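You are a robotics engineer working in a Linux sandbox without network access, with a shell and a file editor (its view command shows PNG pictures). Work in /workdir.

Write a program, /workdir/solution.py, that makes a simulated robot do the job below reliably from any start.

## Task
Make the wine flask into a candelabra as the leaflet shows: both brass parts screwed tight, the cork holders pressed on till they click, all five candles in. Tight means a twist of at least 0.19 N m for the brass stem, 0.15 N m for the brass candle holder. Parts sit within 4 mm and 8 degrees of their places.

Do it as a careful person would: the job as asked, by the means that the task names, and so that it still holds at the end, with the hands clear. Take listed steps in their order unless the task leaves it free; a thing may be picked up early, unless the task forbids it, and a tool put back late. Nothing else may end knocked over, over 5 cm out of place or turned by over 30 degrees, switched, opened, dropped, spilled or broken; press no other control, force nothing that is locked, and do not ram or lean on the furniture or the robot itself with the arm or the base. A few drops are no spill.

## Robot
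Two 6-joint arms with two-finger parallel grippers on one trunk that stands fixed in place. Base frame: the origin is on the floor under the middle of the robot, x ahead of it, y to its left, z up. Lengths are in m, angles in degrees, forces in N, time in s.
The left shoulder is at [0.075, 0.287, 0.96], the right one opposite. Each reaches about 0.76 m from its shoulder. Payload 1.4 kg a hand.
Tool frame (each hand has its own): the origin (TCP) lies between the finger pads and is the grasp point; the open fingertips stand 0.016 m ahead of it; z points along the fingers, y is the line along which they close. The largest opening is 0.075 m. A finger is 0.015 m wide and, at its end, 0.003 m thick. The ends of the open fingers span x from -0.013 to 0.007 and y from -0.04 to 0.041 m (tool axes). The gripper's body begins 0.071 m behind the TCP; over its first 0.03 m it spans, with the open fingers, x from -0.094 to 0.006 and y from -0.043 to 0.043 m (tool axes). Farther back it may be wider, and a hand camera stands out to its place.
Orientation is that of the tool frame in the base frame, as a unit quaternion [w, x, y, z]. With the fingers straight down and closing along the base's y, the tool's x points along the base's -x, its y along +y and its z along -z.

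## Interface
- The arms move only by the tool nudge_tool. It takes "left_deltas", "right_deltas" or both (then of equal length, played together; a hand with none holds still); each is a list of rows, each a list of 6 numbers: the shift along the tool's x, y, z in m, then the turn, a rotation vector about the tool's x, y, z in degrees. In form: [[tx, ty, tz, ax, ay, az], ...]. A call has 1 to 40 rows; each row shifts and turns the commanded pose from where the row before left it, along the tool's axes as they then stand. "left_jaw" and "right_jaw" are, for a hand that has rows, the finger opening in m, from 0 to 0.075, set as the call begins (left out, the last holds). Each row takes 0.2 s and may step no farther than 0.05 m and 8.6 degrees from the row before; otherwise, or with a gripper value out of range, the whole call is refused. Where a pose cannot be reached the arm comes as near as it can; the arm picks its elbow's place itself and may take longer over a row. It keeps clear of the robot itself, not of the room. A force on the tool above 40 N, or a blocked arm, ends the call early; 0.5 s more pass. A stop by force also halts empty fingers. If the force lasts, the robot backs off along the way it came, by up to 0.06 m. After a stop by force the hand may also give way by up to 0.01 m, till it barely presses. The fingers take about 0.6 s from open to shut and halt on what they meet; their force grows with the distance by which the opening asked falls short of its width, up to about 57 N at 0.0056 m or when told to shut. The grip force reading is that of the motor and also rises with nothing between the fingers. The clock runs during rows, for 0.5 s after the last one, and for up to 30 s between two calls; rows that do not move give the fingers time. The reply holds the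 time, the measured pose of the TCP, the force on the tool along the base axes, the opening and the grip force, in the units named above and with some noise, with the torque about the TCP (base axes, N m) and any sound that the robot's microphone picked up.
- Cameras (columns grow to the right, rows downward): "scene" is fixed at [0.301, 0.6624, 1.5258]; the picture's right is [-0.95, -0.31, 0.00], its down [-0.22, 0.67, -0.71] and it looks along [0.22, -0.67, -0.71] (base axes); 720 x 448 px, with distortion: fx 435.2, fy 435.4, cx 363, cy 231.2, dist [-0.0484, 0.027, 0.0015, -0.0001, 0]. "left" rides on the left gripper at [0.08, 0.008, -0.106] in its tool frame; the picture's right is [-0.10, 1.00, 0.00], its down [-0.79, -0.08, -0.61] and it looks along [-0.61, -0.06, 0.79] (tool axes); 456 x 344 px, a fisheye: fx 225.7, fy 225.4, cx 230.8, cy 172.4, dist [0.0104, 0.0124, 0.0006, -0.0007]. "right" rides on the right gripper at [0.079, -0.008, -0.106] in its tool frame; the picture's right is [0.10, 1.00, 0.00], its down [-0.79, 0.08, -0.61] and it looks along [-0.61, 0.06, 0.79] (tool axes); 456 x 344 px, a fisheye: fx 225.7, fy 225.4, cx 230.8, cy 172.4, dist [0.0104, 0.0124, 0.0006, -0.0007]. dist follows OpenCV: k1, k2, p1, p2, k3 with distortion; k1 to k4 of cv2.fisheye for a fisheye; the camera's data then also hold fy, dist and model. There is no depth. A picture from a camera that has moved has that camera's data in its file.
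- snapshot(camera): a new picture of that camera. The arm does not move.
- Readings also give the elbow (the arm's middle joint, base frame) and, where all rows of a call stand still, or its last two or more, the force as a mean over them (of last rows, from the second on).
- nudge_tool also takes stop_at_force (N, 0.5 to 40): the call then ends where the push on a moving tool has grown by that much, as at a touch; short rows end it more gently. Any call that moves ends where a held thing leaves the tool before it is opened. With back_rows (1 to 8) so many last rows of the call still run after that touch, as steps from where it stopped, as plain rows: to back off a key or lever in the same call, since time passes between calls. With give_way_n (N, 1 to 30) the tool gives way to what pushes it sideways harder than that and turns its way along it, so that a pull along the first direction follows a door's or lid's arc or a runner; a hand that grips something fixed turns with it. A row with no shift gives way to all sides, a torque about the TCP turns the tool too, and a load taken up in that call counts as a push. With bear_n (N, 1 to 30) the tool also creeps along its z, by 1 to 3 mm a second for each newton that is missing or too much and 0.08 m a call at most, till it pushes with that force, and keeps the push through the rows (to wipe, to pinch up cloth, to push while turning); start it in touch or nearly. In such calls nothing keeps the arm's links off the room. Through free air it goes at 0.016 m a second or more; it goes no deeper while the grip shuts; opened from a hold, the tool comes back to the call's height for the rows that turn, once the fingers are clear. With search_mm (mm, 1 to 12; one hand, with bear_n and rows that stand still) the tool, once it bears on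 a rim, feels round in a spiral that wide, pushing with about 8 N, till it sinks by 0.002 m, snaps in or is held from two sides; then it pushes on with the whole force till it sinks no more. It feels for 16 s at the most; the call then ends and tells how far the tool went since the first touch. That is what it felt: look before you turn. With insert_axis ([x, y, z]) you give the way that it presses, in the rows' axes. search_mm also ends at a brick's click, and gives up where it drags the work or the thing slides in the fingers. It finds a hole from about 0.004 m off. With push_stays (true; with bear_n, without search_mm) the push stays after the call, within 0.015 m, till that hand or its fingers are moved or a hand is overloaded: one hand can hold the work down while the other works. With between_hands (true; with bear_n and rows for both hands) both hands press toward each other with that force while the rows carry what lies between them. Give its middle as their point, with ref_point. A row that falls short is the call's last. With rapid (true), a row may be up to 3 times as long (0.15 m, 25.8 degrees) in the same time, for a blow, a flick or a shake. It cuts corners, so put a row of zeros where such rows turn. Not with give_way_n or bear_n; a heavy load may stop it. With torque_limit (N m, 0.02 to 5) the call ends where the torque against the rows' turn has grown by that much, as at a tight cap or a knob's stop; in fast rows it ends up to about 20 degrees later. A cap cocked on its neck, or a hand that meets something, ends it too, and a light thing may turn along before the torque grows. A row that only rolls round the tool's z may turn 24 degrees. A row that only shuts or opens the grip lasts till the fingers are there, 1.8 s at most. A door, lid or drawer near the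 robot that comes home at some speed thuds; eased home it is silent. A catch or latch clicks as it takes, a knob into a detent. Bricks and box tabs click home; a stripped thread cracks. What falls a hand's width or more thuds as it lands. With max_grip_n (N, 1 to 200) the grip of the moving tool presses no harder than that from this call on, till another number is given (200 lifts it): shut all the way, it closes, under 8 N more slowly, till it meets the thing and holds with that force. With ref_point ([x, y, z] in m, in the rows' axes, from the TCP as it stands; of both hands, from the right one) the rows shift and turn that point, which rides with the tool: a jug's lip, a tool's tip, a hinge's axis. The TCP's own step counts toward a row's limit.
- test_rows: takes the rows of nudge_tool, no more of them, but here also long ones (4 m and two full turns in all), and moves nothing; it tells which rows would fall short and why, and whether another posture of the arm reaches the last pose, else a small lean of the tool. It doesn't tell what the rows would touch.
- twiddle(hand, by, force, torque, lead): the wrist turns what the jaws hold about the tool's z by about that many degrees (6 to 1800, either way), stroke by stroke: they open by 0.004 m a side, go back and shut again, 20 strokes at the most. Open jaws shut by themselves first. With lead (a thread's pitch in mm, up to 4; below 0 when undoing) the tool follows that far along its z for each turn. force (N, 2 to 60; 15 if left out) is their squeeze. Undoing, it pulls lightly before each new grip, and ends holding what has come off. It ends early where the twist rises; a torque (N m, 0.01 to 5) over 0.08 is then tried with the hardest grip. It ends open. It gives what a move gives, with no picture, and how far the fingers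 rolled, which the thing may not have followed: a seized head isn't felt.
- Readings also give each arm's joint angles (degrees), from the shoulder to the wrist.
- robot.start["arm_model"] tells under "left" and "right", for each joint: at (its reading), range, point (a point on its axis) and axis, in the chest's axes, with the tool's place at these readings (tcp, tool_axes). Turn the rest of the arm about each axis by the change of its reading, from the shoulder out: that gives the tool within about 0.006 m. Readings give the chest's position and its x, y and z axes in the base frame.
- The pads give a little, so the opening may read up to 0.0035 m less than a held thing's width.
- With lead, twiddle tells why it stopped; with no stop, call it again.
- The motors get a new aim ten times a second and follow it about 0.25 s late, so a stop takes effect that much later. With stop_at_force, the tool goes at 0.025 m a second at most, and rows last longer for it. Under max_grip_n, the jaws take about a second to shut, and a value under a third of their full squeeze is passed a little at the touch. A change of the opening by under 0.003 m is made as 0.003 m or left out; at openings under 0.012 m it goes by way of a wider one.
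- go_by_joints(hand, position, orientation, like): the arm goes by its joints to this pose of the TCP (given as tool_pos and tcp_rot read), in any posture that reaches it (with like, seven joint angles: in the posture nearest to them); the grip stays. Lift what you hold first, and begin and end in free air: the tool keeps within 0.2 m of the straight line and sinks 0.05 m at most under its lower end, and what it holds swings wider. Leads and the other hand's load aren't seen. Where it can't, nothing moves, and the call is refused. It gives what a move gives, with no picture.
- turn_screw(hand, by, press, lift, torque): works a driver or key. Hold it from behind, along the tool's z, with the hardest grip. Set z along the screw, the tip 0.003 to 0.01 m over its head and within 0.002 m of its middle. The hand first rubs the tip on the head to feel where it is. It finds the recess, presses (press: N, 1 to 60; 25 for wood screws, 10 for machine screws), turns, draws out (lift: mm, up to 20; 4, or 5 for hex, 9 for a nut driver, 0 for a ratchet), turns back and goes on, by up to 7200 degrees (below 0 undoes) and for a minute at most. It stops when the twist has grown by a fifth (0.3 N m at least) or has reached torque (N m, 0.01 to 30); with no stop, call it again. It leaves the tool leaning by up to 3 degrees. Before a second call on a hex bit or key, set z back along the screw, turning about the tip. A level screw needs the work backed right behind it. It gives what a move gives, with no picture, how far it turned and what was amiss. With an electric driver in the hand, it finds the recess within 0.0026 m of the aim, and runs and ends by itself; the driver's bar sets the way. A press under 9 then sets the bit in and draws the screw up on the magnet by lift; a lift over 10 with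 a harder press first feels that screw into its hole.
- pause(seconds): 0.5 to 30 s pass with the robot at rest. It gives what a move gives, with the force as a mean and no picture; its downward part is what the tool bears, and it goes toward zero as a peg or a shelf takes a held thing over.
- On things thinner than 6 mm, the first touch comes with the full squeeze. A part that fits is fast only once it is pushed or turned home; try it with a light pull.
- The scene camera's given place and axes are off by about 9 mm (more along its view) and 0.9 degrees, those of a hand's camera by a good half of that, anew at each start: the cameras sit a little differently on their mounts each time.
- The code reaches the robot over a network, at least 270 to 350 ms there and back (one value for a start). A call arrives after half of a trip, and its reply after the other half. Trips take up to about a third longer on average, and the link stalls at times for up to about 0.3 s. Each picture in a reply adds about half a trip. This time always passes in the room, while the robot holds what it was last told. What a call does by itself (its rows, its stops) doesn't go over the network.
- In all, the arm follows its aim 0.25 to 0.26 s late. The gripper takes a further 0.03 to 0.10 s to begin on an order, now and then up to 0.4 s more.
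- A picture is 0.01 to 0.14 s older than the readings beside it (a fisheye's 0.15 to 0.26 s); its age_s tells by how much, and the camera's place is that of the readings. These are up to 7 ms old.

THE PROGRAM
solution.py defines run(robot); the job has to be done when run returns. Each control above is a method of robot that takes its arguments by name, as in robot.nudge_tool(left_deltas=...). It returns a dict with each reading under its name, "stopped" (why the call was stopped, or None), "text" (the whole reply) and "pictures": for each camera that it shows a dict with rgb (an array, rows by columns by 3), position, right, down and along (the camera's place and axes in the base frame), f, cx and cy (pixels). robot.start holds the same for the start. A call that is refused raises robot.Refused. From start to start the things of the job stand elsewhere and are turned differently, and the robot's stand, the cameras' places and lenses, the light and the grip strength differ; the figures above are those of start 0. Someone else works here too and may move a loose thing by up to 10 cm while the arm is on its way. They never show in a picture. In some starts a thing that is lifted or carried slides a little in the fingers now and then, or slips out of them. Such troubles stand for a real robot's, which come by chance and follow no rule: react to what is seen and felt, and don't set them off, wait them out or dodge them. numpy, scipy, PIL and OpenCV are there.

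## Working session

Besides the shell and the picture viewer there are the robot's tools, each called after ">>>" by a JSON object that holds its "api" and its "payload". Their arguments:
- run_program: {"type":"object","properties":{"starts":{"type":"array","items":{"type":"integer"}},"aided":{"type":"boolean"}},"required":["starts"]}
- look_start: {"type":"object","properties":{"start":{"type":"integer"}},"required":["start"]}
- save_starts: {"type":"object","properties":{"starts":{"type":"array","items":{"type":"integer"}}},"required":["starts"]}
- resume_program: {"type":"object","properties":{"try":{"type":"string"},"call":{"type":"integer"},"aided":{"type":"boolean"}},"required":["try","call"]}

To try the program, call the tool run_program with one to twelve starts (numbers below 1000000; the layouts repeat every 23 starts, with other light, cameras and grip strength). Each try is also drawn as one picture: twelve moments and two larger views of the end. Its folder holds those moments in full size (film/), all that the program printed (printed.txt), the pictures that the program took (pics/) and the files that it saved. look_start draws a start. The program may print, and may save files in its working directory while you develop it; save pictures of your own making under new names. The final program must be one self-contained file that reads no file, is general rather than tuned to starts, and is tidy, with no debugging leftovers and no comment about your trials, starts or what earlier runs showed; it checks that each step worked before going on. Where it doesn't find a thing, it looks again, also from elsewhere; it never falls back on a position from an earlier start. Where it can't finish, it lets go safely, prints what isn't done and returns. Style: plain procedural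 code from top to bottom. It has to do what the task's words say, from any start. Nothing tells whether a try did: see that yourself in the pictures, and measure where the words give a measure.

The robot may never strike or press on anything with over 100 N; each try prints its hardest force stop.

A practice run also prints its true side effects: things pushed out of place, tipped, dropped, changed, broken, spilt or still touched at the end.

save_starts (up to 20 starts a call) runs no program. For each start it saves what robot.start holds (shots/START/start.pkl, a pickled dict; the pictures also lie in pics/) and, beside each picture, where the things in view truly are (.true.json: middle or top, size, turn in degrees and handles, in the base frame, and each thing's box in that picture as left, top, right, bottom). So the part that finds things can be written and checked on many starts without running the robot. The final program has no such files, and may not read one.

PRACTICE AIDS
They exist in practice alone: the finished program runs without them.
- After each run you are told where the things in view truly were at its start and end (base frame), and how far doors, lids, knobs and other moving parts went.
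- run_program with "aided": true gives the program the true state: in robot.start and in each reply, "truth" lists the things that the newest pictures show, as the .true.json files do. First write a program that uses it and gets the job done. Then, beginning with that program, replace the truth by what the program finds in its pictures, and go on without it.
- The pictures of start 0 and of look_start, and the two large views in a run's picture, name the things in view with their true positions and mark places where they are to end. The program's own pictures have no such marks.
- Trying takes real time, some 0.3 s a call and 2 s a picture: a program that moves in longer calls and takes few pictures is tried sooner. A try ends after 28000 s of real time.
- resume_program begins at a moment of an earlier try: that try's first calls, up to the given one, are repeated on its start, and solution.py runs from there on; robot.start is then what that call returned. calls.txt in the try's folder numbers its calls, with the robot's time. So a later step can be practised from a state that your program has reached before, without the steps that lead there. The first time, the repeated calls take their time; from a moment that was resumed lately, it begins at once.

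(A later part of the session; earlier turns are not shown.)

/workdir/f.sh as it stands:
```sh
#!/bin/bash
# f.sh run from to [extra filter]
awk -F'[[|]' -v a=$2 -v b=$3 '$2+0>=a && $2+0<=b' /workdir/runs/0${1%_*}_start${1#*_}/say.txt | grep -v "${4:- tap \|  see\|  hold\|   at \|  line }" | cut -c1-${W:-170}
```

```bash
cd /workdir && cat src/i_mount.py
```

```text
# ---------------------------------------------------------------- putting parts on

HOVER = 16
LEAN = 0.1
ON_SEAT = np.array([0.3, 0.3, 0.4, 1, 1, 0])        # how a part may sit off on its seat
SWIVEL = np.array([0.2, 0.2, 0.5, 0.3, 0.3, 5])     # and a wooden arm, which is free to turn there


def seat_pose(kind, base, seat, height=0.0):
    """The pose of a part this high over its seat. The dark arm goes along the table, the pale one across it."""
    R = pose(base)[1] if kind == 'pale' else turn_onto(UP, pose(base)[1][:, 2])
    return spot(base, seat + height * UP), R @ spin(2, 90)


def bring(kind, base, seat, entry):
    """Picks up the handiest part of a kind so that it can go on its seat, if need be after shifting it."""
    for count in range(1, 6):
        if len(every(kind)) < KIT[kind]:
            search([kind], 12 if len(every(kind)) == len(mounted(kind)) else 2)
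        parts = [thing for thing in every(kind) if not thing['mounted']]
        if not parts:
            raise RuntimeError('no %s was found' % NAMES[kind])
        goal = options(kind, *seat_pose(kind, base, seat), entry + HOVER, others(*parts))
        goal += np.where(grasps(kind)[2] < 4, 0, np.inf)
        plans = [(*best_grasp(kind, picks(thing), goal), thing) for thing in parts]
        cost, hand, grasp, thing = min(plans, key=lambda plan: plan[0])
        if cost < picks(thing).min() + (goal + grasps(kind)[2]).min() + 3 * count ** 2:
            say('bring', kind, cost)
            fetch(thing, hand, grasp)
            return thing
        shift(min(parts, key=lambda thing: picks(thing).min()), goal, [])
    raise RuntimeError('no way was found to bring the %s' % NAMES[kind])


def inspect(hand, focus):
    """Looks at a point of the candelabra and at the part that is held there. Tells whether both were seen."""
    picture, seen = photograph(hand), False
    for distance, _, thing in sorted((clearance(focus[None], [thing])[0], thing['number'], thing) for thing in mounted(*KIT)):
        if distance < 50:
            whole = thing['kind'] in WOODEN and norm((focus - middle(thing))[:2]) < 20
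            fit = track(picture, thing, None if whole else focus, 0.45, None if seen else 6 * ON_TABLE, mounted('flask')[0])
            say('  see', thing['kind'], hand[0], '%.2f %.0f' % (fit['score'], fit['surprise']), fit['upset'])
            seen |= fit['good']
    return all([check_hold(picture, arm['held']) for arm in ARM.values() if arm['held']]) and seen


def offset(thing, base, seat, height=0.0):
    """How far a part is from this height over its seat, by what both hands see."""
    if not any([inspect(hand, spot(base, seat + height * UP)) for hand in HANDS]):
        raise RuntimeError('the %s and its seat cannot be seen' % NAMES[thing['kind']])
    return pose(thing)[0] - spot(base, seat + height * UP)


def watch(hand, target, sink, sideways):
    """Takes a hand to where its camera sees the other hand's work, from the side or more from the front."""
    closing = tool(OTHER[hand])[1][:, 1]
    cost, _, p, R = viewpoint(hand, target, (5, 25), np.cross(closing, UP) if sideways else 1.3 * closing, sink)
    say('  watch', cost, norm(p + R @ ARM[hand]['camera']['p'] - target).round(), between(target - p - R @ ARM[hand]['camera']['p'], closing).round())
    if cost < np.inf:
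        travel(hand, p, R)


def line_up(thing, base, seat, entry, symmetry, bias):
    """Brings a held part just over where it goes on, so that the arc of a dip meets that place."""
    hand, off = thing['parent'], offset(thing, base, seat, entry)
    for count in range(7):
        mouth, R = seat_pose(thing['kind'], base, seat, entry)
        arc = jacobian(hand, joints(hand), thing['p'])[:3, 1]
        miss = norm(off - bias - off[2] * arc / arc[2])
        askew = between(pose(thing)[1][:, 2], R[:, 2])
        say('  line', off.round(2), 'miss %.2f askew %.1f' % (miss, askew))
        if miss < 0.4 + 0.03 * count and askew < 2.5 and 0.8 < off[2] < 8:
            return
        if miss > 5 or askew > 2.5:
            glide(hand, *holding(thing, mouth + (7 if askew < 5 else 12) * UP, R @ symmetry), step=3)
        elif not 1.5 < off[2] < 7:
            dip(hand, thing['p'], off[2] - 4.5)
        trim(hand, thing['p'], mouth + bias, 0.3 if miss < 2 else 0.8, arc)
        off = offset(thing, base, seat, entry)


def enter(thing, base, seat, entry, symmetry):
    """Gets a held part started on its rod, peg or socket. After a miss it looks from another side,
    as it does at once for the pale arm, which hides the rod from the hand that holds it."""
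    hand = thing['parent']
    for count in range(-(thing['kind'] == 'pale'), 6):
        watch(OTHER[hand], spot(base, seat + (entry - 8) * UP), entry + HOVER, count % 2 == 0)
        line_up(thing, base, seat, entry, symmetry, 0.2 * max(count - 1, 0) * level(137.5 * count))
        if count < 0:
            continue
        if not dip(hand, thing['p'], pose(thing)[0][2] - spot(base, seat + (entry - min(entry, 6)) * UP)[2]):
            say('  wiggle', (pose(thing)[0] - spot(base, seat + entry * UP)).round(1))
            wiggle(hand)
        loosen(mounted('flask')[0], 0.4 * ON_TABLE)
        off = offset(thing, base, seat, entry)
        say('  DIP', thing['kind'], count, off.round(1), lag(hand).round(1))
        if norm(off[:2]) < 2.5 and off[2] < (0.7 - norm(off[:2]) if thing['kind'] == 'cork' else -2.5):
            return
        dip(hand, thing['p'], off[2] - 5)
    raise RuntimeError('the %s does not go on' % NAMES[thing['kind']])


def lower(thing, base, seat, height):
    """Slides a held part, which its rod or socket guides, to this height over its seat."""
    hand = thing['parent']
    p, R = tool(hand)
    drop = pose(thing)[0][2] - spot(base, seat + height * UP)[2]
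    if abs(drop) > 12:
        glide(hand, p - drop * pose(base)[1][:, 2], R, step=4, touching=True)
        drop -= p[2] - tool(hand)[0][2]
    if abs(drop) > 1.5 and not dip(hand, thing['p'], drop):
        wiggle(hand)


def square(pale, dark, seat, symmetry):
    """Turns the pale arm on the rod, just over the dark one, till their notches face each other."""
    lower(pale, dark, seat, 19)
    for _ in range(4):
        offset(pale, dark, seat, 14)
        p, R = seat_pose('pale', dark, seat, 19)
        skew = turn_vector(pose(pale)[1] @ (R @ symmetry).T)
        say('  skew', skew, (pose(pale)[0] - p).round(1))
        if norm(skew / [2, 2, 0.8]) < 1:
            return
        glide(pale['parent'], *holding(pale, p, R @ symmetry), step=3, touching=True)


def rock(thing, p, R, angle):
    """Rocks a held part round and round about this pose, which levers it off an edge."""
    hand, phase = thing['parent'], np.linspace(0, 720, 25)
    leans = angle * np.sin(np.radians(phase / 4))[:, None] * (level(phase) + 0.3 * level(1.5 * phase)[:, :1] * UP)
    follow(hand, [aim(hand, *holding(thing, p, turn(lean) @ R))[0] for lean in leans], touching=True)


def slide_down(thing, base, seat, symmetry):
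    """Takes a part that is started on its rod, peg or socket down to its seat."""
    for count in range(12):
        if count % 4 == 0 and thing['kind'] == 'pale':
            square(thing, base, seat, symmetry)
        lower(thing, base, seat, 0)
        height = offset(thing, base, seat)[2]
        say('  down', (pose(thing)[0] - spot(base, seat)).round(1), turn_vector(pose(thing)[1] @ (seat_pose(thing['kind'], base, seat)[1] @ symmetry).T).round(1))
        if height < 3:
            return
        if count % 4 < 3:
            p, R = seat_pose(thing['kind'], base, seat, height - 5)
            rock(thing, p, R @ symmetry, 3 + 1.5 * (count % 4))
    raise RuntimeError('the %s does not go down' % NAMES[thing['kind']])


def press(hand):
    """Bears down on what a hand holds, harder and harder till it clicks, and steers against any drift.
    The push leans a little toward the flask's foot, so that the flask doesn't tip."""
    p, R = tool(hand)
    lean, steer = LEAN * level(heading(mounted('flask')[0]['p'] - p)), 0 * UP
    for push in np.arange(3, 31, 1.5):
        moved = tool(hand)[0] - p
        if JOB['clicks'] or norm(moved / [10, 10, 22]) > 1:
            break
        steer = steer - 0.12 * moved * [1, 1, 0]
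        ARM[hand]['load'] = steer + push * (lean - UP)
        q = aim(hand, p + moved * UP, R)[0]
        play(hand, [q + bearing(hand, q) + FRICTION * [0, 1, 0, 0, 0, 0]], still=2)
    say('  PRESS', push, JOB['clicks'], (tool(hand)[0] - p).round(1))
    ARM[hand]['load'] = 0 * UP
    relax(hand)


def click_on(cork, base, seat, symmetry):
    """Presses a cork holder that is started on its peg till it clicks."""
    hand = cork['parent']
    for _ in range(3):
        press(hand)
        if JOB['clicks']:
            return
        off = offset(cork, base, seat)
        say('  no click', off.round(1))
        if norm(off[:2]) > 4:
            break
        p, R = seat_pose('cork', base, seat, off[2] - 3)
        rock(cork, p, R @ symmetry, 3)
    if norm(off) > 3:
        raise RuntimeError('the cork holder does not click on')


def sits(thing, hand):
    """Tells whether a hand's camera shows a part on its seat."""
    picture, seat = photograph(hand), thing['p']
    for other in mounted(*KIT):
        if other is not thing and norm(middle(other) - middle(thing)) < 100 and other['kind'] != 'dark':
            track(picture, other)
    if thing['kind'] in WOODEN:
        fit = track(picture, thing, least=0.4, upset=SWIVEL, of=mounted('dark')[0])
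    else:
        fit = track(picture, thing, least=0.4, upset=[1, 1, 4, 4, 4, 0])
    say('  ON', thing['kind'], hand[0], '%.2f %.2f %.2f' % (fit['score'], fit['colour'], fit['shown']), fit['upset'], (thing['p'] - seat).round(1), between(thing['R'][:, 2], UP).round(1))
    return fit['good'] and fit['colour'] > 0.15 and norm(thing['p'] - seat) < 3 and between(thing['R'][:, 2], UP) < 9


def is_on(thing):
    """Looks from several sides whether a part is on its seat."""
    for hand, slopes in zip(HANDS * 2, ((10, 30), (10, 30), (30, 60), (30, 60))):
        park(OTHER[hand])
        cost, _, p, R = viewpoint(hand, middle(thing), slopes)
        if cost < np.inf:
            travel(hand, p, R)
            if sits(thing, hand):
                return True
    return False


def fell_on(kind, base, seat):
    """Tells whether a part that went missing lies on its seat."""
    if kind not in JOB['fallen'] or len(every(kind)) >= KIT[kind]:
        return False
    thing = add(kind, base, seat, pose(base)[1].T @ seat_pose(kind, base, seat)[1], ON_SEAT)
    try:
        thing['mounted'] = is_on(thing)
    finally:
        if not thing['mounted']:
            forget(thing)
    return thing['mounted']


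def mount(kind, base, seat, entry):
    """Puts a part on its seat. It meets its rod, peg or socket at the height entry over that seat."""
    if len(every(kind)) < KIT[kind]:
        search([kind], 3)
    if fell_on(kind, base, seat):
        return
    thing = bring(kind, base, seat, entry)
    hand = thing['parent']
    p, R = seat_pose(kind, base, seat)
    symmetry = R.T @ handiest(thing, p, R, entry + HOVER)
    travel(hand, *holding(thing, p + (entry + HOVER) * UP, R @ symmetry))
    JOB['clicks'] = 0
    enter(thing, base, seat, entry, symmetry)
    if kind == 'cork':
        click_on(thing, base, seat, symmetry)
    else:
        slide_down(thing, base, seat, symmetry)
    hang(thing, base, ON_SEAT + SWIVEL * (kind == 'dark') / 3)
    R = turn_onto(thing['R'][:, 2], UP) @ thing['R']
    if kind == 'pale':
        R = spin(2, 90 * np.sign(R[1, 0]))
    thing.update(p=seat.copy(), R=R, mounted=True)
    let_go(hand, thing, min(entry + HOVER, 35))
    if not any([sits(thing, looking) for looking in HANDS]) and not is_on(thing):
        JOB['fallen'].add(kind)
        lose(thing, 'did not stay on')


# ---------------------------------------------------------------- screwing and pressing

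THREADS = {'stem': (184.5, 10), 'holder': (73.6, 24)}       # height when screwed down, and most strokes to get there


def twist(hand):
    """The clockwise torque that the hand exerts, judged by how far the joints trail their commands."""
    q = joints(hand)
    J = jacobian(hand, q, PINCH) * np.repeat([np.degrees(1e-3), 1], 3)[:, None]
    way = np.linalg.solve(J, [0, 0, 0, 0, 0, -1])
    torques = (lag(hand) - bearing(hand, q) - FRICTION * np.tanh(20 * way)) * STIFFNESS
    likely = np.diag([3, 3, 6, 0.1, 0.1, 1]) ** 2
    noise = np.diag(FRICTION * STIFFNESS * [0.4, 0.6, 0.6, 0.5, 0.2, 0.15]) ** 2
    return -(likely @ J @ np.linalg.solve(J.T @ likely @ J + noise, torques))[5]


def waist(thing):
    return spot(thing, (HOLDS[thing['kind']][1][0] + 1) * UP)


def reach_for(thing):
    """Puts the open fingers over a mounted part, at the start of the widest clockwise stroke that a hand can make."""
    kind, plans = thing['kind'], []
    for hand in HANDS:
        for pitch in (25, 30, 35):
            yaws = heading(middle(thing) - SHOULDER[hand]) + np.arange(55, -51, -5)
            R = attitude(yaws, pitch)
            cost = efforts(hand, kind, waist(thing) - R @ PINCH, R, 20, others(thing))
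            R = max(np.split(R, np.flatnonzero(cost > 8)), key=len)[1:]
            plans.append((-len(R), np.median(cost), hand, pitch, R))
    _, _, hand, _, stroke = min(plans)
    if len(stroke) < 5:
        raise RuntimeError('the %s cannot be got at' % NAMES[kind])
    park(OTHER[hand])
    grip(hand, wide(kind))
    travel(hand, waist(thing) - stroke[0] @ PINCH + 20 * UP, stroke[0])
    inspect(hand, waist(thing))
    return hand, stroke


def wring(thing, hand, stroke, limit):
    """Grips a mounted part and turns it through a stroke, or till the twist passes a limit. Returns the twists.
    The hand bears down meanwhile, so that the thread takes and the flask stays put."""
    flask = mounted('flask')[0]
    loosen(thing, [0.05, 0.05, 0.4, 0.1, 0.1, 0])
    if not inspect(hand, waist(thing)):
        raise RuntimeError('the %s cannot be seen' % NAMES[thing['kind']])
    if norm((spot(hand, PINCH) - waist(thing)) / [5, 5, 12]) > 1:
        glide(hand, waist(thing) - stroke[0] @ PINCH, stroke[0], step=4)
    centre_on(hand, waist(thing), 1.8)
    grip(hand, 0)
    if ARM[hand]['opening'] < HOLDS[thing['kind']][0] - 6:
        raise RuntimeError('the %s was not caught' % NAMES[thing['kind']])
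    centre, felt = np.r_[waist(thing)[:2], spot(hand, PINCH)[2]], []
    ARM[hand]['load'] = -8 * UP
    for R in np.array_split(stroke, len(stroke) // 6 + 1):
        follow(hand, aim(hand, centre - R @ PINCH, R)[0], touching=True, still=0)
        felt.append(twist(hand))
        if felt[-1] > limit or norm((spot(hand, PINCH) - centre)[:2]) > 12:
            break
    ARM[hand]['load'] = 0 * UP
    relax(hand)
    drift = (spot(hand, PINCH) - centre) * [1, 1, 0]
    say('  stroke', np.array(felt), thing['p'].round(1), flask['p'].round(1), ARM[hand]['opening'], drift.round(1))
    if norm(drift) > 3:
        flask['p'] += drift
    loosen(flask, (0.3 + 0.4 * norm(drift)) * ON_TABLE)
    grip(hand, wide(thing['kind']))
    return felt


def screw(kind):
    """Turns a brass part clockwise, stroke by stroke, till it is down and takes a twist well over what is asked."""
    thing, (down, most) = mounted(kind)[0], THREADS[kind]
    hand, stroke = reach_for(thing)
    say('screw', kind, hand, len(stroke))
    felt, free, stiff = [], 0.15, 0
    for _ in range(most):
        felt += wring(thing, hand, stroke, free + 0.35)
        free = min(np.median(felt[:12] + [0.15] * 4), 0.3)
        stiff = (stiff + 1) * (felt[-1] > free + 0.35 or min(felt[-3:]) > free + 0.23)
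        if stiff and thing['p'][2] < down + min(1.2 * stiff, 2.5):
            R = tool(hand)[1]
            glide(hand, waist(thing) - R @ PINCH + 20 * UP, R)
            inspect(hand, waist(thing))
            return
        follow(hand, aim(hand, waist(thing) - stroke @ PINCH, stroke)[0][::-1], still=2)
    raise RuntimeError('the %s does not get tight' % NAMES[kind])


def find_cross():
    """Sees how far the wooden arms have turned along with the screwing."""
    arms = mounted('dark') + mounted('pale')
    for hand in HANDS:
        park(OTHER[hand])
        travel(hand, *viewpoint(hand, middle(arms[0]) + 30 * UP, (30, 60))[2:])
        picture = photograph(hand)
        solids = blockers(hand, *arms)
        spread = np.diag([2, 2, 2, 0.5, 0.5, 2.5]) ** 2
        fits = [[match(picture, arm['form'], pose(arm)[0], spin(2, angle) @ pose(arm)[1], spread, solids) for arm in arms]
                for angle in range(0, 180, 6)]
        scores = [dark['score'] + pale['score'] + 0.1 * (dark['colour'] + pale['colour']) for dark, pale in fits]
        say('cross', np.array(scores))
        loosen(mounted('flask')[0], 2 * ON_TABLE)
        arms[0]['R'] = spin(2, 6 * np.argmax(scores)) @ arms[0]['R']
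        loosen(arms[0], 0.6 * SWIVEL)
        take_bearings(picture)
        if not any([track(picture, arm)['good'] for arm in arms]):
            raise RuntimeError('the wooden arms cannot be seen')
        say('  heading', [heading(pose(arm)[1][:, 0]).round(1) for arm in arms])
```

```bash
cd /workdir && cat src/j_job.py src/z_dev.py
```

```text
# ---------------------------------------------------------------- the job

ROD = 82                                    # height of the rod's end over the stem's rim


def stack(kind, below, height, entry):
    if not mounted(kind):
        mount(kind, mounted(below)[0], height * UP, entry)


def on_peg(kind, height):
    """Puts a part on the farthest peg that lacks one."""
    pegs = [(arm, np.array([x, 0, height])) for arm in mounted(*WOODEN) for x in (-PEG, PEG)
            if clearance(spot(arm, [x, 0, height])[None], mounted(kind))[0] > 20]
    if pegs:
        mount(kind, *max(pegs, key=lambda peg: spot(*peg)[0]), 26.4 - height)


def empty_sockets():
    return [socket for socket in mounted('cork', 'holder') if not any(thing['parent'] is socket for thing in THINGS)]


def set_candle():
    """Fills the socket that is farthest from the arm which fetches the candles, so that none stands in the way."""
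    search(['rack'], 8)
    if not every('rack'):
        raise RuntimeError('the candles were not found')
    shoulder = min(SHOULDER.values(), key=lambda shoulder: norm(shoulder - every('rack')[0]['p']))
    for socket in sorted(empty_sockets(), key=lambda socket: -norm(middle(socket) - shoulder))[:1]:
        mount('white' if socket['kind'] == 'holder' else 'red', socket, 16 * UP, 12)


def review():
    """Looks the finished candelabra over, and puts back any candle that has come out."""
    while empty_sockets():
        set_candle()
    for candle in mounted(*CANDLES):
        if not is_on(candle):
            JOB['fallen'].add(candle['kind'])
            lose(candle, 'is not in its holder')


def back_off(hand):
    """Lets go of what a hand isn't carrying, and lifts it clear."""
    held = ARM[hand]['held']
    if held and ARM[hand]['opening'] < 2:
        JOB['fallen'].add(held['kind'])
        mislay(held)
        held = None
    ARM[hand].update(held=held, load=(HOLDS[held['kind']][3] if held else 0) * UP)
    relax(hand)
    if not held:
        grip(hand, ARM[hand]['opening'] + 14)
    if gaps(hand, joints(hand)[None], ARM[hand]['opening'])[0] < 15 and not (held and held['kind'] == 'flask'):
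        p, R = tool(hand)
        glide(hand, p + 70 * UP, R, step=5, touching=True)
    if held:
        check_hold(photograph(hand), held)


def set_aside(hand):
    """Puts what a hand holds on a free place of the table."""
    thing = ARM[hand]['held']
    if not thing:
        return
    park(OTHER[hand])
    places = [settle('flask', middle(thing), np.eye(3))] if thing['kind'] == 'flask' else free_places(thing, [], 40)
    if not places:
        raise RuntimeError('there is no place for the %s' % NAMES[thing['kind']])
    put_down(thing, *min(places, key=lambda place: turns_of(thing, *place, LIFT)[0].min()))


def clear_hands():
    """Leaves both hands empty and away from the work, as far as that can be done."""
    for action in (back_off, set_aside, park):
        for hand in HANDS:
            try:
                action(hand)
            except (RuntimeError, JOB['robot'].Refused) as trouble:
                print('While clearing the hands:', trouble)
                say('CLEARING', trouble)


def attempt(action, *arguments):
    """Does a step. When something goes wrong, it clears the hands, looks again and starts the step anew."""
    for count in range(7):
        JOB['setbacks'] = count
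        try:
            for thing in every('flask', 'rack') if count else ():
                look_at(middle(thing))
            action(*arguments)
            return True
        except (RuntimeError, JOB['robot'].Refused) as trouble:
            print('Trouble:', trouble)
            say('TROUBLE', trouble)
            clear_hands()
            keep()
    return False


STEPS = [('look the table over', survey),
         ('stand the flask within reach', set_flask),
         ('lay out the parts', lay_out),
         ('put the brass stem on', stack, 'stem', 'flask', 189, 12),
         ('screw the brass stem tight', screw, 'stem'),
         ('put the copper pan on', stack, 'pan', 'stem', 22, ROD - 22),
         ('put the dark arm on', stack, 'dark', 'stem', 32.4, ROD - 32.4),
         ('put the pale arm across it', stack, 'pale', 'dark', 0, ROD - 39.4),
         ('put the bead on', stack, 'bead', 'stem', 46.4, ROD - 46.4),
         ('put the middle drip dish on', stack, 'dish', 'stem', 70.4, ROD - 70.4),
         ('put the brass holder on', stack, 'holder', 'stem', 77, ROD - 77),
         ('screw the brass holder tight', screw, 'holder'),
         ('see where the pegs are', find_cross),
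         *[('put a drip dish on a peg', on_peg, 'dish', 14)] * 4,
         *[('press a cork holder onto a peg', on_peg, 'cork', 16)] * 4,
         *[('put a candle in', set_candle)] * 5,
         ('look the candelabra over', review)]


def run(robot):
    if not resume(robot):
        begin_arms(robot)
        begin_scene(robot.start['pictures'])
        JOB['steps'] = list(STEPS)
    steps = JOB['steps']
    while steps and attempt(*steps[0][1:]):
        steps.pop(0)
        say('STEP', steps and steps[0][0])
        keep()
    clear_hands()
    print('Not done: ' + ', '.join(dict.fromkeys(step[0] for step in steps)) if steps else 'The candelabra is complete.')


# ================================================================ development harness
import pickle as _pickle, time as _time, traceback as _tb, types as _types, zlib as _zlib, os as _os
np.set_printoptions(precision=2, suppress=True, linewidth=250, legacy='1.25')
_LOG = []
_OUT = []
_NOTES = []
_DEV = dict(calls=0, pics=0, kept={}, t=0, extra=[])
_RESUME = None
_LIMIT = 5000


def say(*a):
    _OUT.append('[%d|%d] ' % (_DEV['calls'], _DEV['pics']) + ' '.join(('%.2f' % x if isinstance(x, float) else str(x)) for x in a))


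def keep():
    job = dict({k: v for k, v in JOB.items() if k != 'robot'}, steps=len(STEPS) - len(JOB['steps']))
    forms = [t.pop('form') for t in THINGS]
    _DEV['kept'][_DEV['calls']] = _zlib.compress(_pickle.dumps((ARM, job, THINGS)), 1)
    for t, f in zip(THINGS, forms):
        t['form'] = f
    _OUT.append('[%d] kept' % _DEV['calls']) if False else None


def note(picture, thing, fit):
    if 'pixels' in fit:
        _NOTES.append(dict({k: fit[k] for k in ('score', 'colour', 'shown', 'surprise', 'good', 'change', 'p', 'R') if k in fit}, pic=_DEV['pics'],
                           kind=(thing or fit)['kind'], pixels=(fit['pixels'] * 32).astype(np.int16)))


def resume(robot):
    if not _RESUME:
        return False
    q = np.delete(robot.start['left_joint angles'], 2), np.delete(robot.start['right_joint angles'], 2)
    for folder, call, *step in _RESUME:
        arm, job, things = _pickle.loads(_zlib.decompress(_pickle.load(open('/workdir/runs/%s/kept.pkl' % folder, 'rb'))[call]))
        if abs(arm['left']['read'] - q[0]).max() + abs(arm['right']['read'] - q[1]).max() < 2:
            break
    else:
        raise ValueError('no such state')
    ARM.update(arm)
    JOB.update(job, robot=robot, clicks=0)
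    JOB['steps'] = STEPS[(step or [job.get('steps')])[0]:]
    for a in ARM.values():
        a.setdefault('joints', a['read'])
        a['load'] = a['load'] * UP
    THINGS[:] = things
    for t in THINGS:
        t['form'] = SHAPES[t['kind']]
    _DEV['calls'] = call
    return True


_run = run
_print = print


def print(*a):
    if not a[0].startswith(('Trouble', 'While')):
        _print(' '.join(map(str, a))[:130 if a[0] == 'EXC' else 50])


def run(robot):
    cv2.setNumThreads(1)
    proxy = _types.SimpleNamespace(start=robot.start, Refused=robot.Refused)

    def slim(r):
        return dict(r, pictures={c: {k: v for k, v in p.items() if k != 'rgb'} for c, p in r.get('pictures', {}).items()})
    _LOG.append(('start', {}, slim(robot.start)))

    def wrapped(name):
        def call(**k):
            if _os.path.exists('/workdir/v/STOP') or _time.time() - t0 > _LIMIT:
                raise ValueError('stopped from outside')
            r = getattr(robot, name)(**k)
            _DEV['calls'] += 1
            _DEV['t'] = r.get('t')
            state = {h: {key: np.copy(a.get(key, a['read'])) for key in ('command', 'read', 'errors', 'opening', 'joints', 'bias', 'friction')} for h, a in ARM.items()}
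            entry = dict(arm=state, call=_DEV['calls'])
            if name == 'snapshot':
                _DEV['pics'] += 1
                things = [dict({k: t[k] for k in ('number', 'kind', 'p', 'R', 'at', 'mounted')}, parent=t['parent']['number'] if isinstance(t['parent'], dict) else t['parent']) for t in THINGS]
                entry.update(pic=_DEV['pics'], things=_pickle.dumps((things, {h: (a['camera']['p'], a['camera']['R']) for h, a in ARM.items()})))
            _LOG.append((name, entry, slim(r)))
            extra = [x for x in r.get('text', '').split('\n') if not x.startswith(('t:', 'left_', 'right_', 'chest', 'left joints', 'right joints'))]
            if extra and name != 'snapshot':
                say('TEXT', str(extra)[:300])
            return r
        return call
    for name in ('nudge_tool', 'snapshot', 'pause', 'test_rows', 'twiddle', 'go_by_joints'):
        setattr(proxy, name, wrapped(name))
    t0 = _time.time()
    try:
        _run(proxy)
    except Exception:
        say(_tb.format_exc())
        print('EXC', _tb.format_exc()[-120:])
    finally:
        keep()
        say('real', _time.time() - t0, 'cpu', _time.process_time(), 'robot', _DEV['t'])
        print('calls', _DEV['calls'], 'steps left', len(JOB['steps']))
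        _pickle.dump(_LOG, open('log.pkl', 'wb'))
        _pickle.dump(_NOTES, open('notes.pkl', 'wb'))
        _pickle.dump(_DEV['kept'], open('kept.pkl', 'wb'))
        open('say.txt', 'w').write('\n'.join(_OUT) + '\n')
```

```bash
cd /workdir && grep -n "TROUBLE\|STEP\|CLEARING" runs/039_start44/say.txt | tail -32 | cut -c1-150; echo; grep -n "TROUBLE\|STEP\|CLEARING" runs/039_start5/say.txt | tail -22 | cut -c1-150
```

```text
1:[34|10] STEP stand the flask within reach
5:[37|11] TROUBLE the bead is not where it was
58:[153|49] STEP lay out the parts
59:[153|49] STEP put the brass stem on
111:[199|67] STEP screw the brass stem tight
138:[260|75] STEP put the copper pan on
191:[305|93] STEP put the dark arm on
269:[371|111] STEP put the pale arm across it
366:[424|133] STEP put the bead on
436:[460|149] STEP put the middle drip dish on
524:[506|165] STEP put the brass holder on
617:[549|181] STEP screw the brass holder tight
740:[697|198] STEP see where the pegs are
745:[703|200] STEP put a drip dish on a peg
798:[758|216] STEP put a drip dish on a peg
849:[811|234] STEP put a drip dish on a peg
908:[873|254] STEP put a drip dish on a peg
945:[913|268] STEP press a cork holder onto a peg
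1024:[986|286] STEP press a cork holder onto a peg
1113:[1067|304] STEP press a cork holder onto a peg
1152:[1108|316] STEP press a cork holder onto a peg
1203:[1156|332] STEP put a candle in
2058:[1719|444] TROUBLE the red candle does not go on
2150:[1795|468] STEP put a candle in
2236:[1853|486] STEP put a candle in
2539:[2001|536] TROUBLE the white candle did not stay on
2550:[2041|548] TROUBLE the white candle cannot be got at
2551:[2051|550] TROUBLE the white candle cannot be got at
2552:[2061|552] TROUBLE the white candle cannot be got at
2553:[2073|554] TROUBLE the white candle cannot be got at
2554:[2083|556] TROUBLE the white candle cannot be got at
2555:[2093|558] TROUBLE the white candle cannot be got at

851:[782|229] STEP put a drip dish on a peg
1040:[945|289] STEP put a drip dish on a peg
1074:[977|303] STEP put a drip dish on a peg
1125:[1025|321] STEP put a drip dish on a peg
1148:[1062|324] TROUBLE the drip dish was not caught
1229:[1141|353] STEP press a cork holder onto a peg
1276:[1189|367] STEP press a cork holder onto a peg
1353:[1259|385] STEP press a cork holder onto a peg
1392:[1305|397] STEP press a cork holder onto a peg
1437:[1353|411] STEP put a candle in
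1532:[1403|433] STEP put a candle in
1716:[1546|459] STEP put a candle in
1852:[1604|485] STEP put a candle in
1915:[1642|501] STEP put a candle in
2053:[1730|527] STEP look the candelabra over
2058:[1742|531] TROUBLE the white candle is not in its holder
2078:[1807|551] TROUBLE no white candle was found
2099:[1865|568] TROUBLE no white candle was found
2119:[1925|587] TROUBLE no white candle was found
2139:[1982|604] TROUBLE no white candle was found
2159:[2040|621] TROUBLE no white candle was found
2178:[2088|636] TROUBLE no clear way for the left arm
```

```bash
cd /workdir && ls tools exp runs | tail -80; cat tools/w.py; cat tools/tr.py; cat tools/nv.py
```

```text
034_start1
034_start3
034_start5
035_start1
036_start14
036_start15
036_start22
036_start3
036_start4
036_start5
037_start0
037_start1
037_start13
037_start14
037_start15
037_start16
037_start20
037_start22
037_start3
037_start5
037_start6
037_start9
038_start1
039_start15
039_start27
039_start30
039_start31
039_start33
039_start34
039_start35
039_start40
039_start41
039_start42
039_start44
039_start5

tools:
an1.py
an2.py
an3.py
an4.py
an5.py
ba.py
calib.py
calls.py
d1.py
d2.py
d3.py
d4.py
d5.py
d6.py
d7.py
dry.py
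dv.py
ed.py
fine.py
fitfinger.py
fitshape.py
g1.py
geo.py
j.py
kk.py
nv.py
ortho.py
s1.py
s2.py
s3.py
s4.py
s5.py
s6.py
s7.py
s8.py
s9.py
sheet.py
side.py
st.py
tab.py
tr.py
vis0.py
w.py
# w.py run pics scale cols [crop]: pictures with their fits
import sys,pickle,glob,numpy as np,cv2
from sheet import sheet,rundir
def files(d):
    fs=sorted(glob.glob(d+'/pics/*.png'),key=lambda f:int(f.split('/')[-1].split('_')[0]));n=sum(t=='snapshot' for t,c,r in pickle.load(open(d+'/log.pkl','rb')))
    return [None]+fs[len(fs)-n:]
if __name__=='__main__':
    ims=[];sc=float(sys.argv[2]);crop=eval(sys.argv[4]) if len(sys.argv)>4 else None
    for item in sys.argv[1].split():
        run,ks=item.split(':');d=rundir(run);F=files(d);N=pickle.load(open(d+'/notes.pkl','rb'))
        for k in eval('['+ks+']'):
            im=cv2.resize((255*(cv2.imread(F[abs(k)])[...,::-1]/255)**.75).astype(np.uint8),None,fx=sc,fy=sc,interpolation=cv2.INTER_CUBIC)
            for f in N:
                if f['pic']!=k or f['kind']=='fingers' or('good' not in f and f['score']<.5): continue
                col=(0,255,255) if f.get('good') else (255,0,0) if 'good' in f else (255,255,0);u=(f['pixels']/32+.5)*sc-.5
                for x,y in u.round().astype(int): im[y,x]=col
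                cv2.putText(im,'%s %.0f %.0f'%(f['kind'],100*f['score'],f['surprise']),(int(u[:,0].max())+3,int(u[:,1].mean())),0,.4,col)
            if crop: im=im[int(crop[1]*sc):int(crop[3]*sc),int(crop[0]*sc):int(crop[2]*sc)].copy()
            cv2.putText(im,'%s %d %s'%(run,abs(k),F[abs(k)].split('_')[-1][0]),(2,11),0,.4,(255,255,0));ims.append(im)
    sheet(ims,int(sys.argv[3]))
# tr.py run pic0 pic1 kinds : truth of kinds at these pictures
from nv import *
L=log(sys.argv[1]);a,b=int(sys.argv[2]),int(sys.argv[3]);kinds=sys.argv[4].split(',')
for t,c,r in L:
    if t=='snapshot' and a<=c['pic']<=b:
        print(c['call'],c['pic'],*['%s %s %s'%(TRUE_NAMES[x['name']],np.array(x['centre'])*1e3,{k:v for k,v in x.items() if k in('turn','tilt','lean','turn_deg')} or '') for x in r.get('truth') or [] if TRUE_NAMES.get(x['name']) in kinds])
        last=r
if len(sys.argv)>5: print(last['truth'][:3])
import sys,pickle,glob,time,numpy as np,cv2,types,copy
sys.path.insert(0,'/workdir/tools')
from sheet import sheet,rundir
np.set_printoptions(precision=2,suppress=True,linewidth=200)
NOTES=[]
def note(picture,thing,fit): NOTES.append((picture,thing,dict(fit,kind=thing['kind']) if thing else fit))
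def say(*a): print(*a)
def tag(*a): pass
def keep(): pass
for f in sorted(glob.glob('/workdir/src/[a-y]_*.py')): exec(compile(open(f).read(),f,'exec'))
def log(run): return pickle.load(open(rundir(run)+'/log.pkl','rb'))
def pictures(L): return [(t,c,cam,p,r) for t,c,r in L[1:] for cam,p in r.get('pictures',{}).items()]
def setarm(c):
    for h in HANDS:
        a=c['arm'][h]
        if 'read' in ARM[h] and abs(ARM[h]['read']-a['read']).max()>0.02: ARM[h]['moved']=True
        ARM[h].update(joints=a.get('joints',a['read']-BACKLASH*np.tanh(1.6*(a['command']-a['read'])/FRICTION)).copy(),read=a['read'].copy(),command=a['command'].copy(),opening=float(a['opening']))
def begin(L):
    THINGS.clear();JOB.clear();NOTES.clear()
    for h in HANDS: ARM[h]=dict(errors=np.zeros(29),friction=FRICTION.copy(),bias=np.zeros(6),load=0*UP,held=None)
    take_readings(L[0][2])
    for h in HANDS: ARM[h]['command']=ARM[h]['read'].copy()
    begin_scene(L[0][2]['pictures'])
def draw(rgb,fits,sc=2,crop=None,g=0.8):
    im=cv2.resize((255*(rgb/255)**g).astype(np.uint8),None,fx=sc,fy=sc,interpolation=cv2.INTER_CUBIC)
    for f in fits:
        if 'pixels' not in f: continue
        col=(0,0,255) if f.get('good') else (255,0,0) if 'good' in f else (255,255,0)
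        u=(f['pixels']+.5)*sc-.5
        for x,y in u.round().astype(int): im[y,x]=col
        x,y=u.mean(0).astype(int);cv2.putText(im,'%s %.0f %.0f'%(f['kind'],100*f['score'],100*f['colour']),(int(x)-30,int(u[:,1].min())-3),0,.4,col)
    return im if crop is None else im[int(crop[1]*sc):int(crop[3]*sc),int(crop[0]*sc):int(crop[2]*sc)]
TRUE_NAMES={'copper drip pan':'pan','wooden bead':'bead','dark arm':'dark','pale arm':'pale','tin drip dish':'dish','red candle':'red','white candle':'white','brass stem':'stem','brass candle holder':'holder','cork candle holder':'cork'}
def truths(L):
    T={}
    for t,c,r in L:
        for x in r.get('truth') or []:
            if x['name'] in TRUE_NAMES: T[(TRUE_NAMES[x['name']],)+tuple(x['centre'])]=x
    return [(k[0],np.array(k[1:])*1e3,x) for k,x in T.items()]
def replay(run,order=None):
    L=log(run);begin(L);P=[x for x in pictures(L) if x[2]!='scene'];out=[]
    for k in order or [4,3,0,1,2,5,6,11,10,7,8,9,12,13]:
        t,c,h,p,r=P[k];setarm(c);allow_for_play();pic=develop(h,p);pic['rgb']=p['rgb'];pic['c']=c;study(pic);pic['eye']=pose(pic['camera']);out.append(pic)
    return L,out
from scipy.spatial import cKDTree
def shape_jac(fit,eye,forms,d):
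    """d(normal offset)/d(theta) from pairs of perturbed forms"""
    cols=[];X=fit['points'];Jt=fit['J'][:,:3]
    P0,D0=outline(forms[0],fit['p'],fit['R'],eye);D=unit(D0[cKDTree(P0).query(X)[1]])
    for pair in forms[1:]:
        v=[]
        for f in pair:
            P,Dn=outline(f,fit['p'],fit['R'],eye);Dn=unit(Dn);dd,i=cKDTree(np.c_[P,6*Dn]).query(np.c_[X,6*D]);e=P[i]-X;t=unit(Dn[i]+D);e-=t*(e*t).sum(1)[:,None]
            v.append(np.where(norm(e)<3*d,(e*Jt).sum(1),0))
        cols.append((v[0]-v[1])/(2*d))
    return np.array(cols).T
def variants(f,th,d): return [f(th)]+[(f(th+d*e),f(th-d*e)) for e in np.eye(len(th))]
def sv(s): return '%d_%d'%(28 if s<12 else 29,s)
def load(s,ks=range(14)):
    """survey pictures with truth-calibrated fixed cameras"""
    L=log(sv(s));begin(L);C=pickle.load(open('/workdir/v/cal%d.pkl'%s,'rb'));P=[x for x in pictures(L) if x[2]!='scene']
    for k,p,R in C['things']+C.get('more',[]): add(k,None,p,R,ON_TABLE*.3)
    for h,e in zip(HANDS,C['errors']): ARM[h]['errors']=e.copy()
    for k in ks:
        t,c,h,p,r=P[k];setarm(c);allow_for_play()
        pic=dict(develop(h,p),rgb=p['rgb'],c=c,k=k,s=s,eye=C['eyes'][k],C=C);pic['camera']=dict(parent=None,p=pic['eye'][0],R=pic['eye'][1]);yield pic
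def zoom(pic,f,size=150,mark=True,text=None):
    lo,hi=f['pixels'].min(0),f['pixels'].max(0);c=(lo+hi)/2;sc=size/((hi-lo).max()+12)
    M=np.array([[sc,0,size/2-sc*c[0]],[0,sc,size/2-sc*c[1]]]);im=cv2.warpAffine((255*(pic['rgb']/255)**.75).astype(np.uint8),M,(size,size),flags=cv2.INTER_CUBIC)
    if mark:
        for x,y in ((f['pixels']-c)*sc+size/2).round().astype(int): im[y,x]=(0,255,255)
    cv2.putText(im,text or '%s.%s %.0f %.0f'%(pic.get('s',''),pic['k'],100*f['score'],100*f['colour']),(2,10),0,.38,(0,0,255));return im
import zlib
def state(run,call):
    K=pickle.load(open(rundir(run)+'/kept.pkl','rb'));call=max(k for k in K if k<=call);a,j,t=pickle.loads(zlib.decompress(K[call]))
    ARM.update(a);JOB.clear();JOB.update(j);THINGS[:]=t
    for t in THINGS: t['form']=SHAPES[t['kind']]
    return call
def chartpic():
    im=np.dstack([JOB['leaflet']==0,JOB['bare'],JOB['clutter']==0]).astype(np.uint8)*150+np.uint8(JOB['inside']>0)[...,None]*60
    im[clearance(GRID+10*UP,THINGS)<3]=255
    return cv2.resize(im[::-1,::-1],None,fx=1.3,fy=1.3)
```

```bash
cd /workdir && ./f.sh 39_44 1156 1400 | head -90
```

```text
[1156|332]   ON cork r 0.59 1.00 1.00 False [ 0.1 -0.1  0.1] 1.20
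[1156|332] STEP put a candle in
[1156|332] bring red 3.18
[1156|332] fetch red right [ 569. -363.  787.] pitch 45.00
[1166|335]   got 12.20 [0.6 0.8 0.2]
[1169|336]   watch 4.36 242.00 173.00
[1259|352]   wiggle [1.5 0.4 0.3]
[1262|354]   DIP red 0 [-3.6 -0.7  1.5] [ 0.1  2.2  0.3 -0.5  0.3  0.5]
[1264|354]   watch 7.29 352.00 117.00
[1315|370]   wiggle [1.9 0.2 1.1]
[1318|372]   DIP red 1 [5.2 2.8 1.5] [0.1 1.8 0.1 0.6 0.2 0.5]
[1319|372]   watch 4.93 261.00 167.00
[1397|388]   wiggle [10.5  3.3  2.5]
[1400|390]   DIP red 2 [ 18.6  12.9 -20.9] [ 0.1  1.  -1.5  2.1 -0.4  0.6]
```

```bash
cd /workdir && ./f.sh 39_44 1853 2001 " tap \|  see\|   at " | cut -c1-110 | head -150
```

```text
[1853|486]   ON red r 0.83 0.93 0.80 False [-0.1  0.1  0.5] 0.80
[1853|486] STEP put a candle in
[1853|486] bring white 4.25
[1853|486] fetch white right [ 617. -498.  787.] pitch 45.00
[1864|489]   got 11.90 [0.8 0.  1.5]
[1866|490]   hold r 0.81 3 False [43.9  0.1 52. ] [-0.7  -0.   -0.72]
[1867|490]   watch 4.43 223.00 173.00
[1869|491]   hold l 0.87 4 True [49.2  0.  58.4] [-0.69  0.   -0.72]
[1870|492]   hold r 0.56 2 False [49.2 -0.  58.5] [-0.69 -0.   -0.72]
[1870|492]   line [ 0.77 -2.3   0.55] miss 2.40 askew 0.8
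[1878|493]   hold l 0.73 2 False [49.3 -0.1 58.2] [-0.69 -0.   -0.72]
[1879|494]   hold r 0.68 2 True [54.3 -0.3 60.5] [-0.72  0.   -0.69]
[1879|494]   line [-3.12 -3.69  4.03] miss 4.23 askew 2.0
[1883|495]   hold l 0.78 2 True [56.5 -0.3 66.1] [-0.69  0.03 -0.72]
[1884|496]   hold r 0.66 7 False [57.5 -0.  66.4] [-0.7  -0.   -0.71]
[1884|496]   line [ 0.83  1.14 -0.1 ] miss 1.40 askew 0.6
[1894|497]   hold l 0.64 21 False [57.6 -0.  66.9] [-0.7  -0.   -0.71]
[1895|498]   hold r 0.70 1 True [61.2 -0.4 65.4] [-0.74  0.   -0.67]
[1895|498]   line [-2.04 -3.39  3.26] miss 3.49 askew 2.5
[1897|499]   hold l 0.67 16 False [60.7 -0.3 67.2] [-0.72  0.   -0.69]
[1898|500]   hold r 0.54 4 True [52.7 -0.2 65.7] [-0.69  0.   -0.72]
[1898|500]   line [2.83 5.02 9.58] miss 7.26 askew 2.8
[1901|501]   hold l 0.75 15 False [53.4 -0.3 65.2] [-0.67  0.   -0.74]
[1902|502]   hold r 0.65 2 False [54.8 -0.3 65.7] [-0.67  0.   -0.74]
[1902|502]   line [-1.3  -3.    2.18] miss 2.98 askew 1.1
[1905|503]   hold l 0.75 12 False [55.  -0.3 66. ] [-0.67  0.   -0.74]
[1906|504]   hold r 0.70 1 True [58.7 -0.6 64.7] [-0.74  0.01 -0.67]
[1906|504]   line [-2.64 -2.41  0.67] miss 3.47 askew 4.6
[1910|505]   hold l 0.42 4 False [58.2 -0.5 64.5] [-0.71  0.   -0.7 ]
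[1911|506]   hold r 0.61 4 False [57.8 -0.4 64.3] [-0.71  0.   -0.7 ]
[1913|507]   hold l 0.76 2 False [57.6 -0.4 64.5] [-0.7   0.   -0.71]
[1914|508]   hold r 0.66 0 True [55.9 -0.4 65.6] [-0.69  0.   -0.72]
[1914|508]   DIP white 0 [ 2.7  4.1 -3.5] [-0.   1.1  0.5 -0.8 -0.3  0.3]
[1915|508]   watch 6.05 200.00 124.00
[1918|509]   hold l 0.59 2 True [59.2 -0.1 70.3] [-0.72  0.03 -0.7 ]
[1919|510]   hold r 0.63 9 False [63.7 -1.6 67.6] [-0.74  0.03 -0.67]
[1919|510]   line [-1.16 -1.22  2.64] miss 1.29 askew 1.4
[1924|511]   hold l 0.60 2 False [63.6 -1.7 68.1] [-0.74  0.03 -0.67]
[1925|512]   hold r 0.60 1 False [63.6 -1.6 68.1] [-0.74  0.03 -0.67]
[1925|512]   line [ 0.18  0.47 -0.02] miss 0.50 askew 1.4
[1936|513]   hold l 0.58 2 False [63.5 -1.7 68.2] [-0.74  0.03 -0.67]
[1937|514]   hold r 0.60 0 True [65.4 -1.4 67.5] [-0.77  0.02 -0.64]
[1937|514]   line [-1.6  -1.4   2.23] miss 1.80 askew 1.5
[1942|515]   hold l 0.57 4 False [65.  -1.7 68.2] [-0.75  0.03 -0.66]
[1943|516]   hold r 0.61 1 True [67.3 -1.5 68.6] [-0.78  0.02 -0.63]
[1943|516]   line [-0.68 -0.77  1.1 ] miss 0.87 askew 1.9
[1947|517]   hold l 0.51 3 True [68.3 -1.6 75.3] [-0.77  0.09 -0.63]
[1948|518]   hold r 0.58 2 True [72.4 -1.3 73.7] [-0.78  0.02 -0.62]
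[1948|518]   line [-1.05 -0.64  1.21] miss 1.06 askew 1.5
[1954|519]   hold l 0.46 4 True [74.2 -1.3 81.4] [-0.79  0.09 -0.61]
[1955|520]   hold r 0.53 4 True [67.4 -0.6 79. ] [-0.74  0.01 -0.68]
[1955|520]   line [ 4.02  4.67 11.59] miss 8.08 askew 4.9
[1960|521]   hold l 0.49 4 False [67.5 -0.4 78.5] [-0.71  0.02 -0.71]
[1961|522]   hold r 0.57 7 False [68.6 -0.8 77.6] [-0.7   0.01 -0.71]
[1961|522]   line [-2.08 -0.88  3.83] miss 1.71 askew 2.8
[1971|523]   hold l 0.52 4 False [68.6 -0.7 78.1] [-0.7   0.01 -0.71]
[1972|524]   hold r 0.63 1 True [71.2 -0.9 78.5] [-0.73  0.01 -0.68]
[1974|525]   hold l 0.45 2 False [71.1 -1.  76.9] [-0.71  0.01 -0.7 ]
[1975|526]   hold r 0.46 1 False [71.  -1.2 76.9] [-0.72  0.01 -0.69]
[1975|526]   DIP white 1 [-1.4 -1.6 -4.1] [-0.   1.2 -0.2 -0.2 -0.2  0.1]
[1977|527]   hold l 0.60 12 True [60.6 -1.4 66.5] [-0.72  0.03 -0.69]
[1978|528]   hold r 0.65 4 False [62.4 -1.3 66.2] [-0.75  0.02 -0.66]
[1978|528]   down [-1.5 -2.3 14.6] [-5.1  4.3 -3.8]
[1981|529]   hold l 0.68 8 False [62.2 -1.6 66.5] [-0.75  0.03 -0.67]
[1982|530]   hold r 0.53 2 False [61.9 -1.5 67.1] [-0.75  0.03 -0.66]
[1982|530]   down [2.3 1.4 0.1] [-1.3  0.8 -3.6]
[1984|530] TEXT ['heard: thud, thud']
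[1985|530] TEXT ['heard: thud']
[1986|531]   ON white l 0.08 0.86 0.77 False [0. 0. 0.] 0.00
[1987|532]   ON white r 0.41 0.78 1.00 True [0. 0. 0.] 0.00
[1991|533]   ON white l 0.22 0.75 0.77 False [0. 0. 0.] 0.00
[1995|534]   ON white r 0.10 0.80 0.77 False [0. 0. 0.] 0.00
[1998|535]   ON white l 0.12 0.05 0.79 False [0. 0. 0.] 0.00
[2001|536]   ON white r 0.27 0.73 0.79 False [0. 0. 0.] 0.00
[2001|536] TROUBLE the white candle did not stay on
```

```bash
cd /workdir && ./py tools/tr.py 39_44 489 532 white | cut -c1-120; ./f.sh 39_44 1166 1262 " tap \|  see\|   at " | cut -c1-110 | head -50
```

```text
1861 489 white [ 605. -504.  787.] {'tilt': 0}
1866 490 white [ 604. -503.  830.] {'tilt': 1}
1869 491 white [ 392.  -11. 1074.] {'tilt': 2}
1870 492 white [ 392.  -11. 1074.] {'tilt': 2}
1878 493 white [ 390.  -11. 1081.] {'tilt': 1}
1879 494 white [ 390.  -11. 1081.] {'tilt': 1}
1883 495 white [ 392.   -8. 1084.] {'tilt': 1}
1884 496 white [ 392.   -8. 1084.] {'tilt': 1}
1894 497 white [ 390.  -11. 1090.] {'tilt': 1}
1895 498 white [ 390.  -11. 1090.] {'tilt': 1}
1897 499 white [ 391.   -8. 1091.] {'tilt': 2}
1898 500 white [ 391.   -8. 1091.] {'tilt': 2}
1901 501 white [ 390.  -13. 1086.] {'tilt': 2}
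1902 502 white [ 390.  -13. 1086.] {'tilt': 2}
1905 503 white [ 391.  -10. 1087.] {'tilt': 1}
1906 504 white [ 391.  -10. 1087.] {'tilt': 1}
1910 505 white [ 388.  -12. 1099.] {'tilt': 4}
1911 506 white [ 388.  -12. 1099.] {'tilt': 4}
1913 507 white [ 392.   -8. 1080.] {'tilt': 2}
1914 508 white [ 392.   -8. 1080.] {'tilt': 2}
1918 509 white [ 389.  -10. 1092.] {'tilt': 3}
1919 510 white [ 389.  -10. 1092.] {'tilt': 3}
1924 511 white [ 390.   -9. 1090.] {'tilt': 3}
1925 512 white [ 390.   -9. 1090.] {'tilt': 3}
1936 513 white [ 389.  -11. 1093.] {'tilt': 5}
1937 514 white [ 389.  -11. 1093.] {'tilt': 5}
1942 515 white [ 390.  -10. 1094.] {'tilt': 5}
1943 516 white [ 390.  -10. 1094.] {'tilt': 5}
1947 517 white [ 388.  -12. 1102.] {'tilt': 6}
1948 518 white [ 388.  -12. 1102.] {'tilt': 6}
1954 519 white [ 387.  -13. 1112.] {'tilt': 8}
1955 520 white [ 387.  -13. 1112.] {'tilt': 8}
1960 521 white [ 387.  -14. 1105.] {'tilt': 3}
1961 522 white [ 387.  -14. 1105.] {'tilt': 3}
1971 523 white [ 391.  -11. 1106.] {'tilt': 1}
1972 524 white [ 391.  -11. 1106.] {'tilt': 1}
1974 525 white [ 393.   -9. 1098.] {'tilt': 1}
1975 526 white [ 393.   -9. 1098.] {'tilt': 1}
1977 527 white [ 395.   -8. 1090.] {'tilt': 2}
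1978 528 white [ 395.   -8. 1090.] {'tilt': 2}
1981 529 white [ 394.   -8. 1076.] {'tilt': 3}
1982 530 white [ 394.   -8. 1076.] {'tilt': 3}
1986 531 white [ -25. -414.    7.] {'tilt': 90}
1987 532 white [ -25. -414.    7.] {'tilt': 90}
[1166|335]   got 12.20 [0.6 0.8 0.2]
[1168|336]   hold r 0.83 2 False [42.4 -0.1 51.6] [-0.68  0.   -0.73]
[1169|336]   watch 4.36 242.00 173.00
[1171|337]   hold l 0.70 14 False [42.1 -0.  52.7] [-0.7   0.   -0.71]
[1172|338]   hold r 0.76 1 False [42.3 -0.1 52.2] [-0.69  0.   -0.72]
[1172|338]   line [ 2.62  5.4  16.12] miss 7.53 askew 0.9
[1174|339]   hold l 0.79 1 True [42.9 -0.1 55.6] [-0.69  0.02 -0.72]
[1175|340]   hold r 0.78 9 True [47.  -0.4 46.9] [-0.73  0.   -0.68]
[1175|340]   line [-5.92 -5.3   4.49] miss 7.58 askew 4.1
[1192|341]   hold l 0.78 4 True [42.7 -0.3 54.8] [-0.7   0.04 -0.71]
[1193|342]   hold r 0.81 4 True [45.3 -0.3 48.8] [-0.75  0.01 -0.66]
[1193|342]   line [-4.27 -2.97  2.6 ] miss 5.00 askew 2.9
[1210|343]   hold l 0.73 3 True [42.4 -0.2 54.9] [-0.7   0.03 -0.71]
[1211|344]   hold r 0.80 3 True [44.9 -0.3 49.1] [-0.74  0.01 -0.68]
[1211|344]   line [-4.11 -2.43  2.7 ] miss 4.57 askew 0.6
[1227|345]   hold l 0.79 3 True [42.3 -0.3 55.3] [-0.7   0.07 -0.71]
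[1228|346]   hold r 0.80 5 True [45.2 -0.3 48.8] [-0.73  0.01 -0.68]
[1228|346]   line [-4.4  -2.73  2.97] miss 4.96 askew 1.2
[1244|347]   hold l 0.78 3 True [42.6 -0.2 55.6] [-0.71  0.03 -0.71]
[1245|348]   hold r 0.80 5 True [45.6 -0.4 48.4] [-0.74  0.01 -0.67]
[1245|348]   line [-4.59 -3.19  3.22] miss 5.34 askew 1.0
[1251|349]   hold l 0.78 26 False [44.8  0.4 50.2] [-0.75  0.01 -0.66]
[1252|350]   hold r 0.68 3 False [44.9 -0.3 49.9] [-0.75  0.01 -0.66]
[1252|350]   line [2.84 1.54 6.06] miss 3.76 askew 0.8
[1256|351]   hold l 0.71 12 False [44.6 -0.2 50.6] [-0.73  0.   -0.68]
[1257|352]   hold r 0.79 6 False [43.9 -0.3 50.6] [-0.73  0.01 -0.68]
[1259|352]   wiggle [1.5 0.4 0.3]
[1261|353]   hold l 0.70 6 False [43.7 -0.2 51. ] [-0.72  0.   -0.69]
[1262|354]   hold r 0.79 4 True [47.4 -0.7 46.3] [-0.76  0.01 -0.66]
[1262|354]   DIP red 0 [-3.6 -0.7  1.5] [ 0.1  2.2  0.3 -0.5  0.3  0.5]
```

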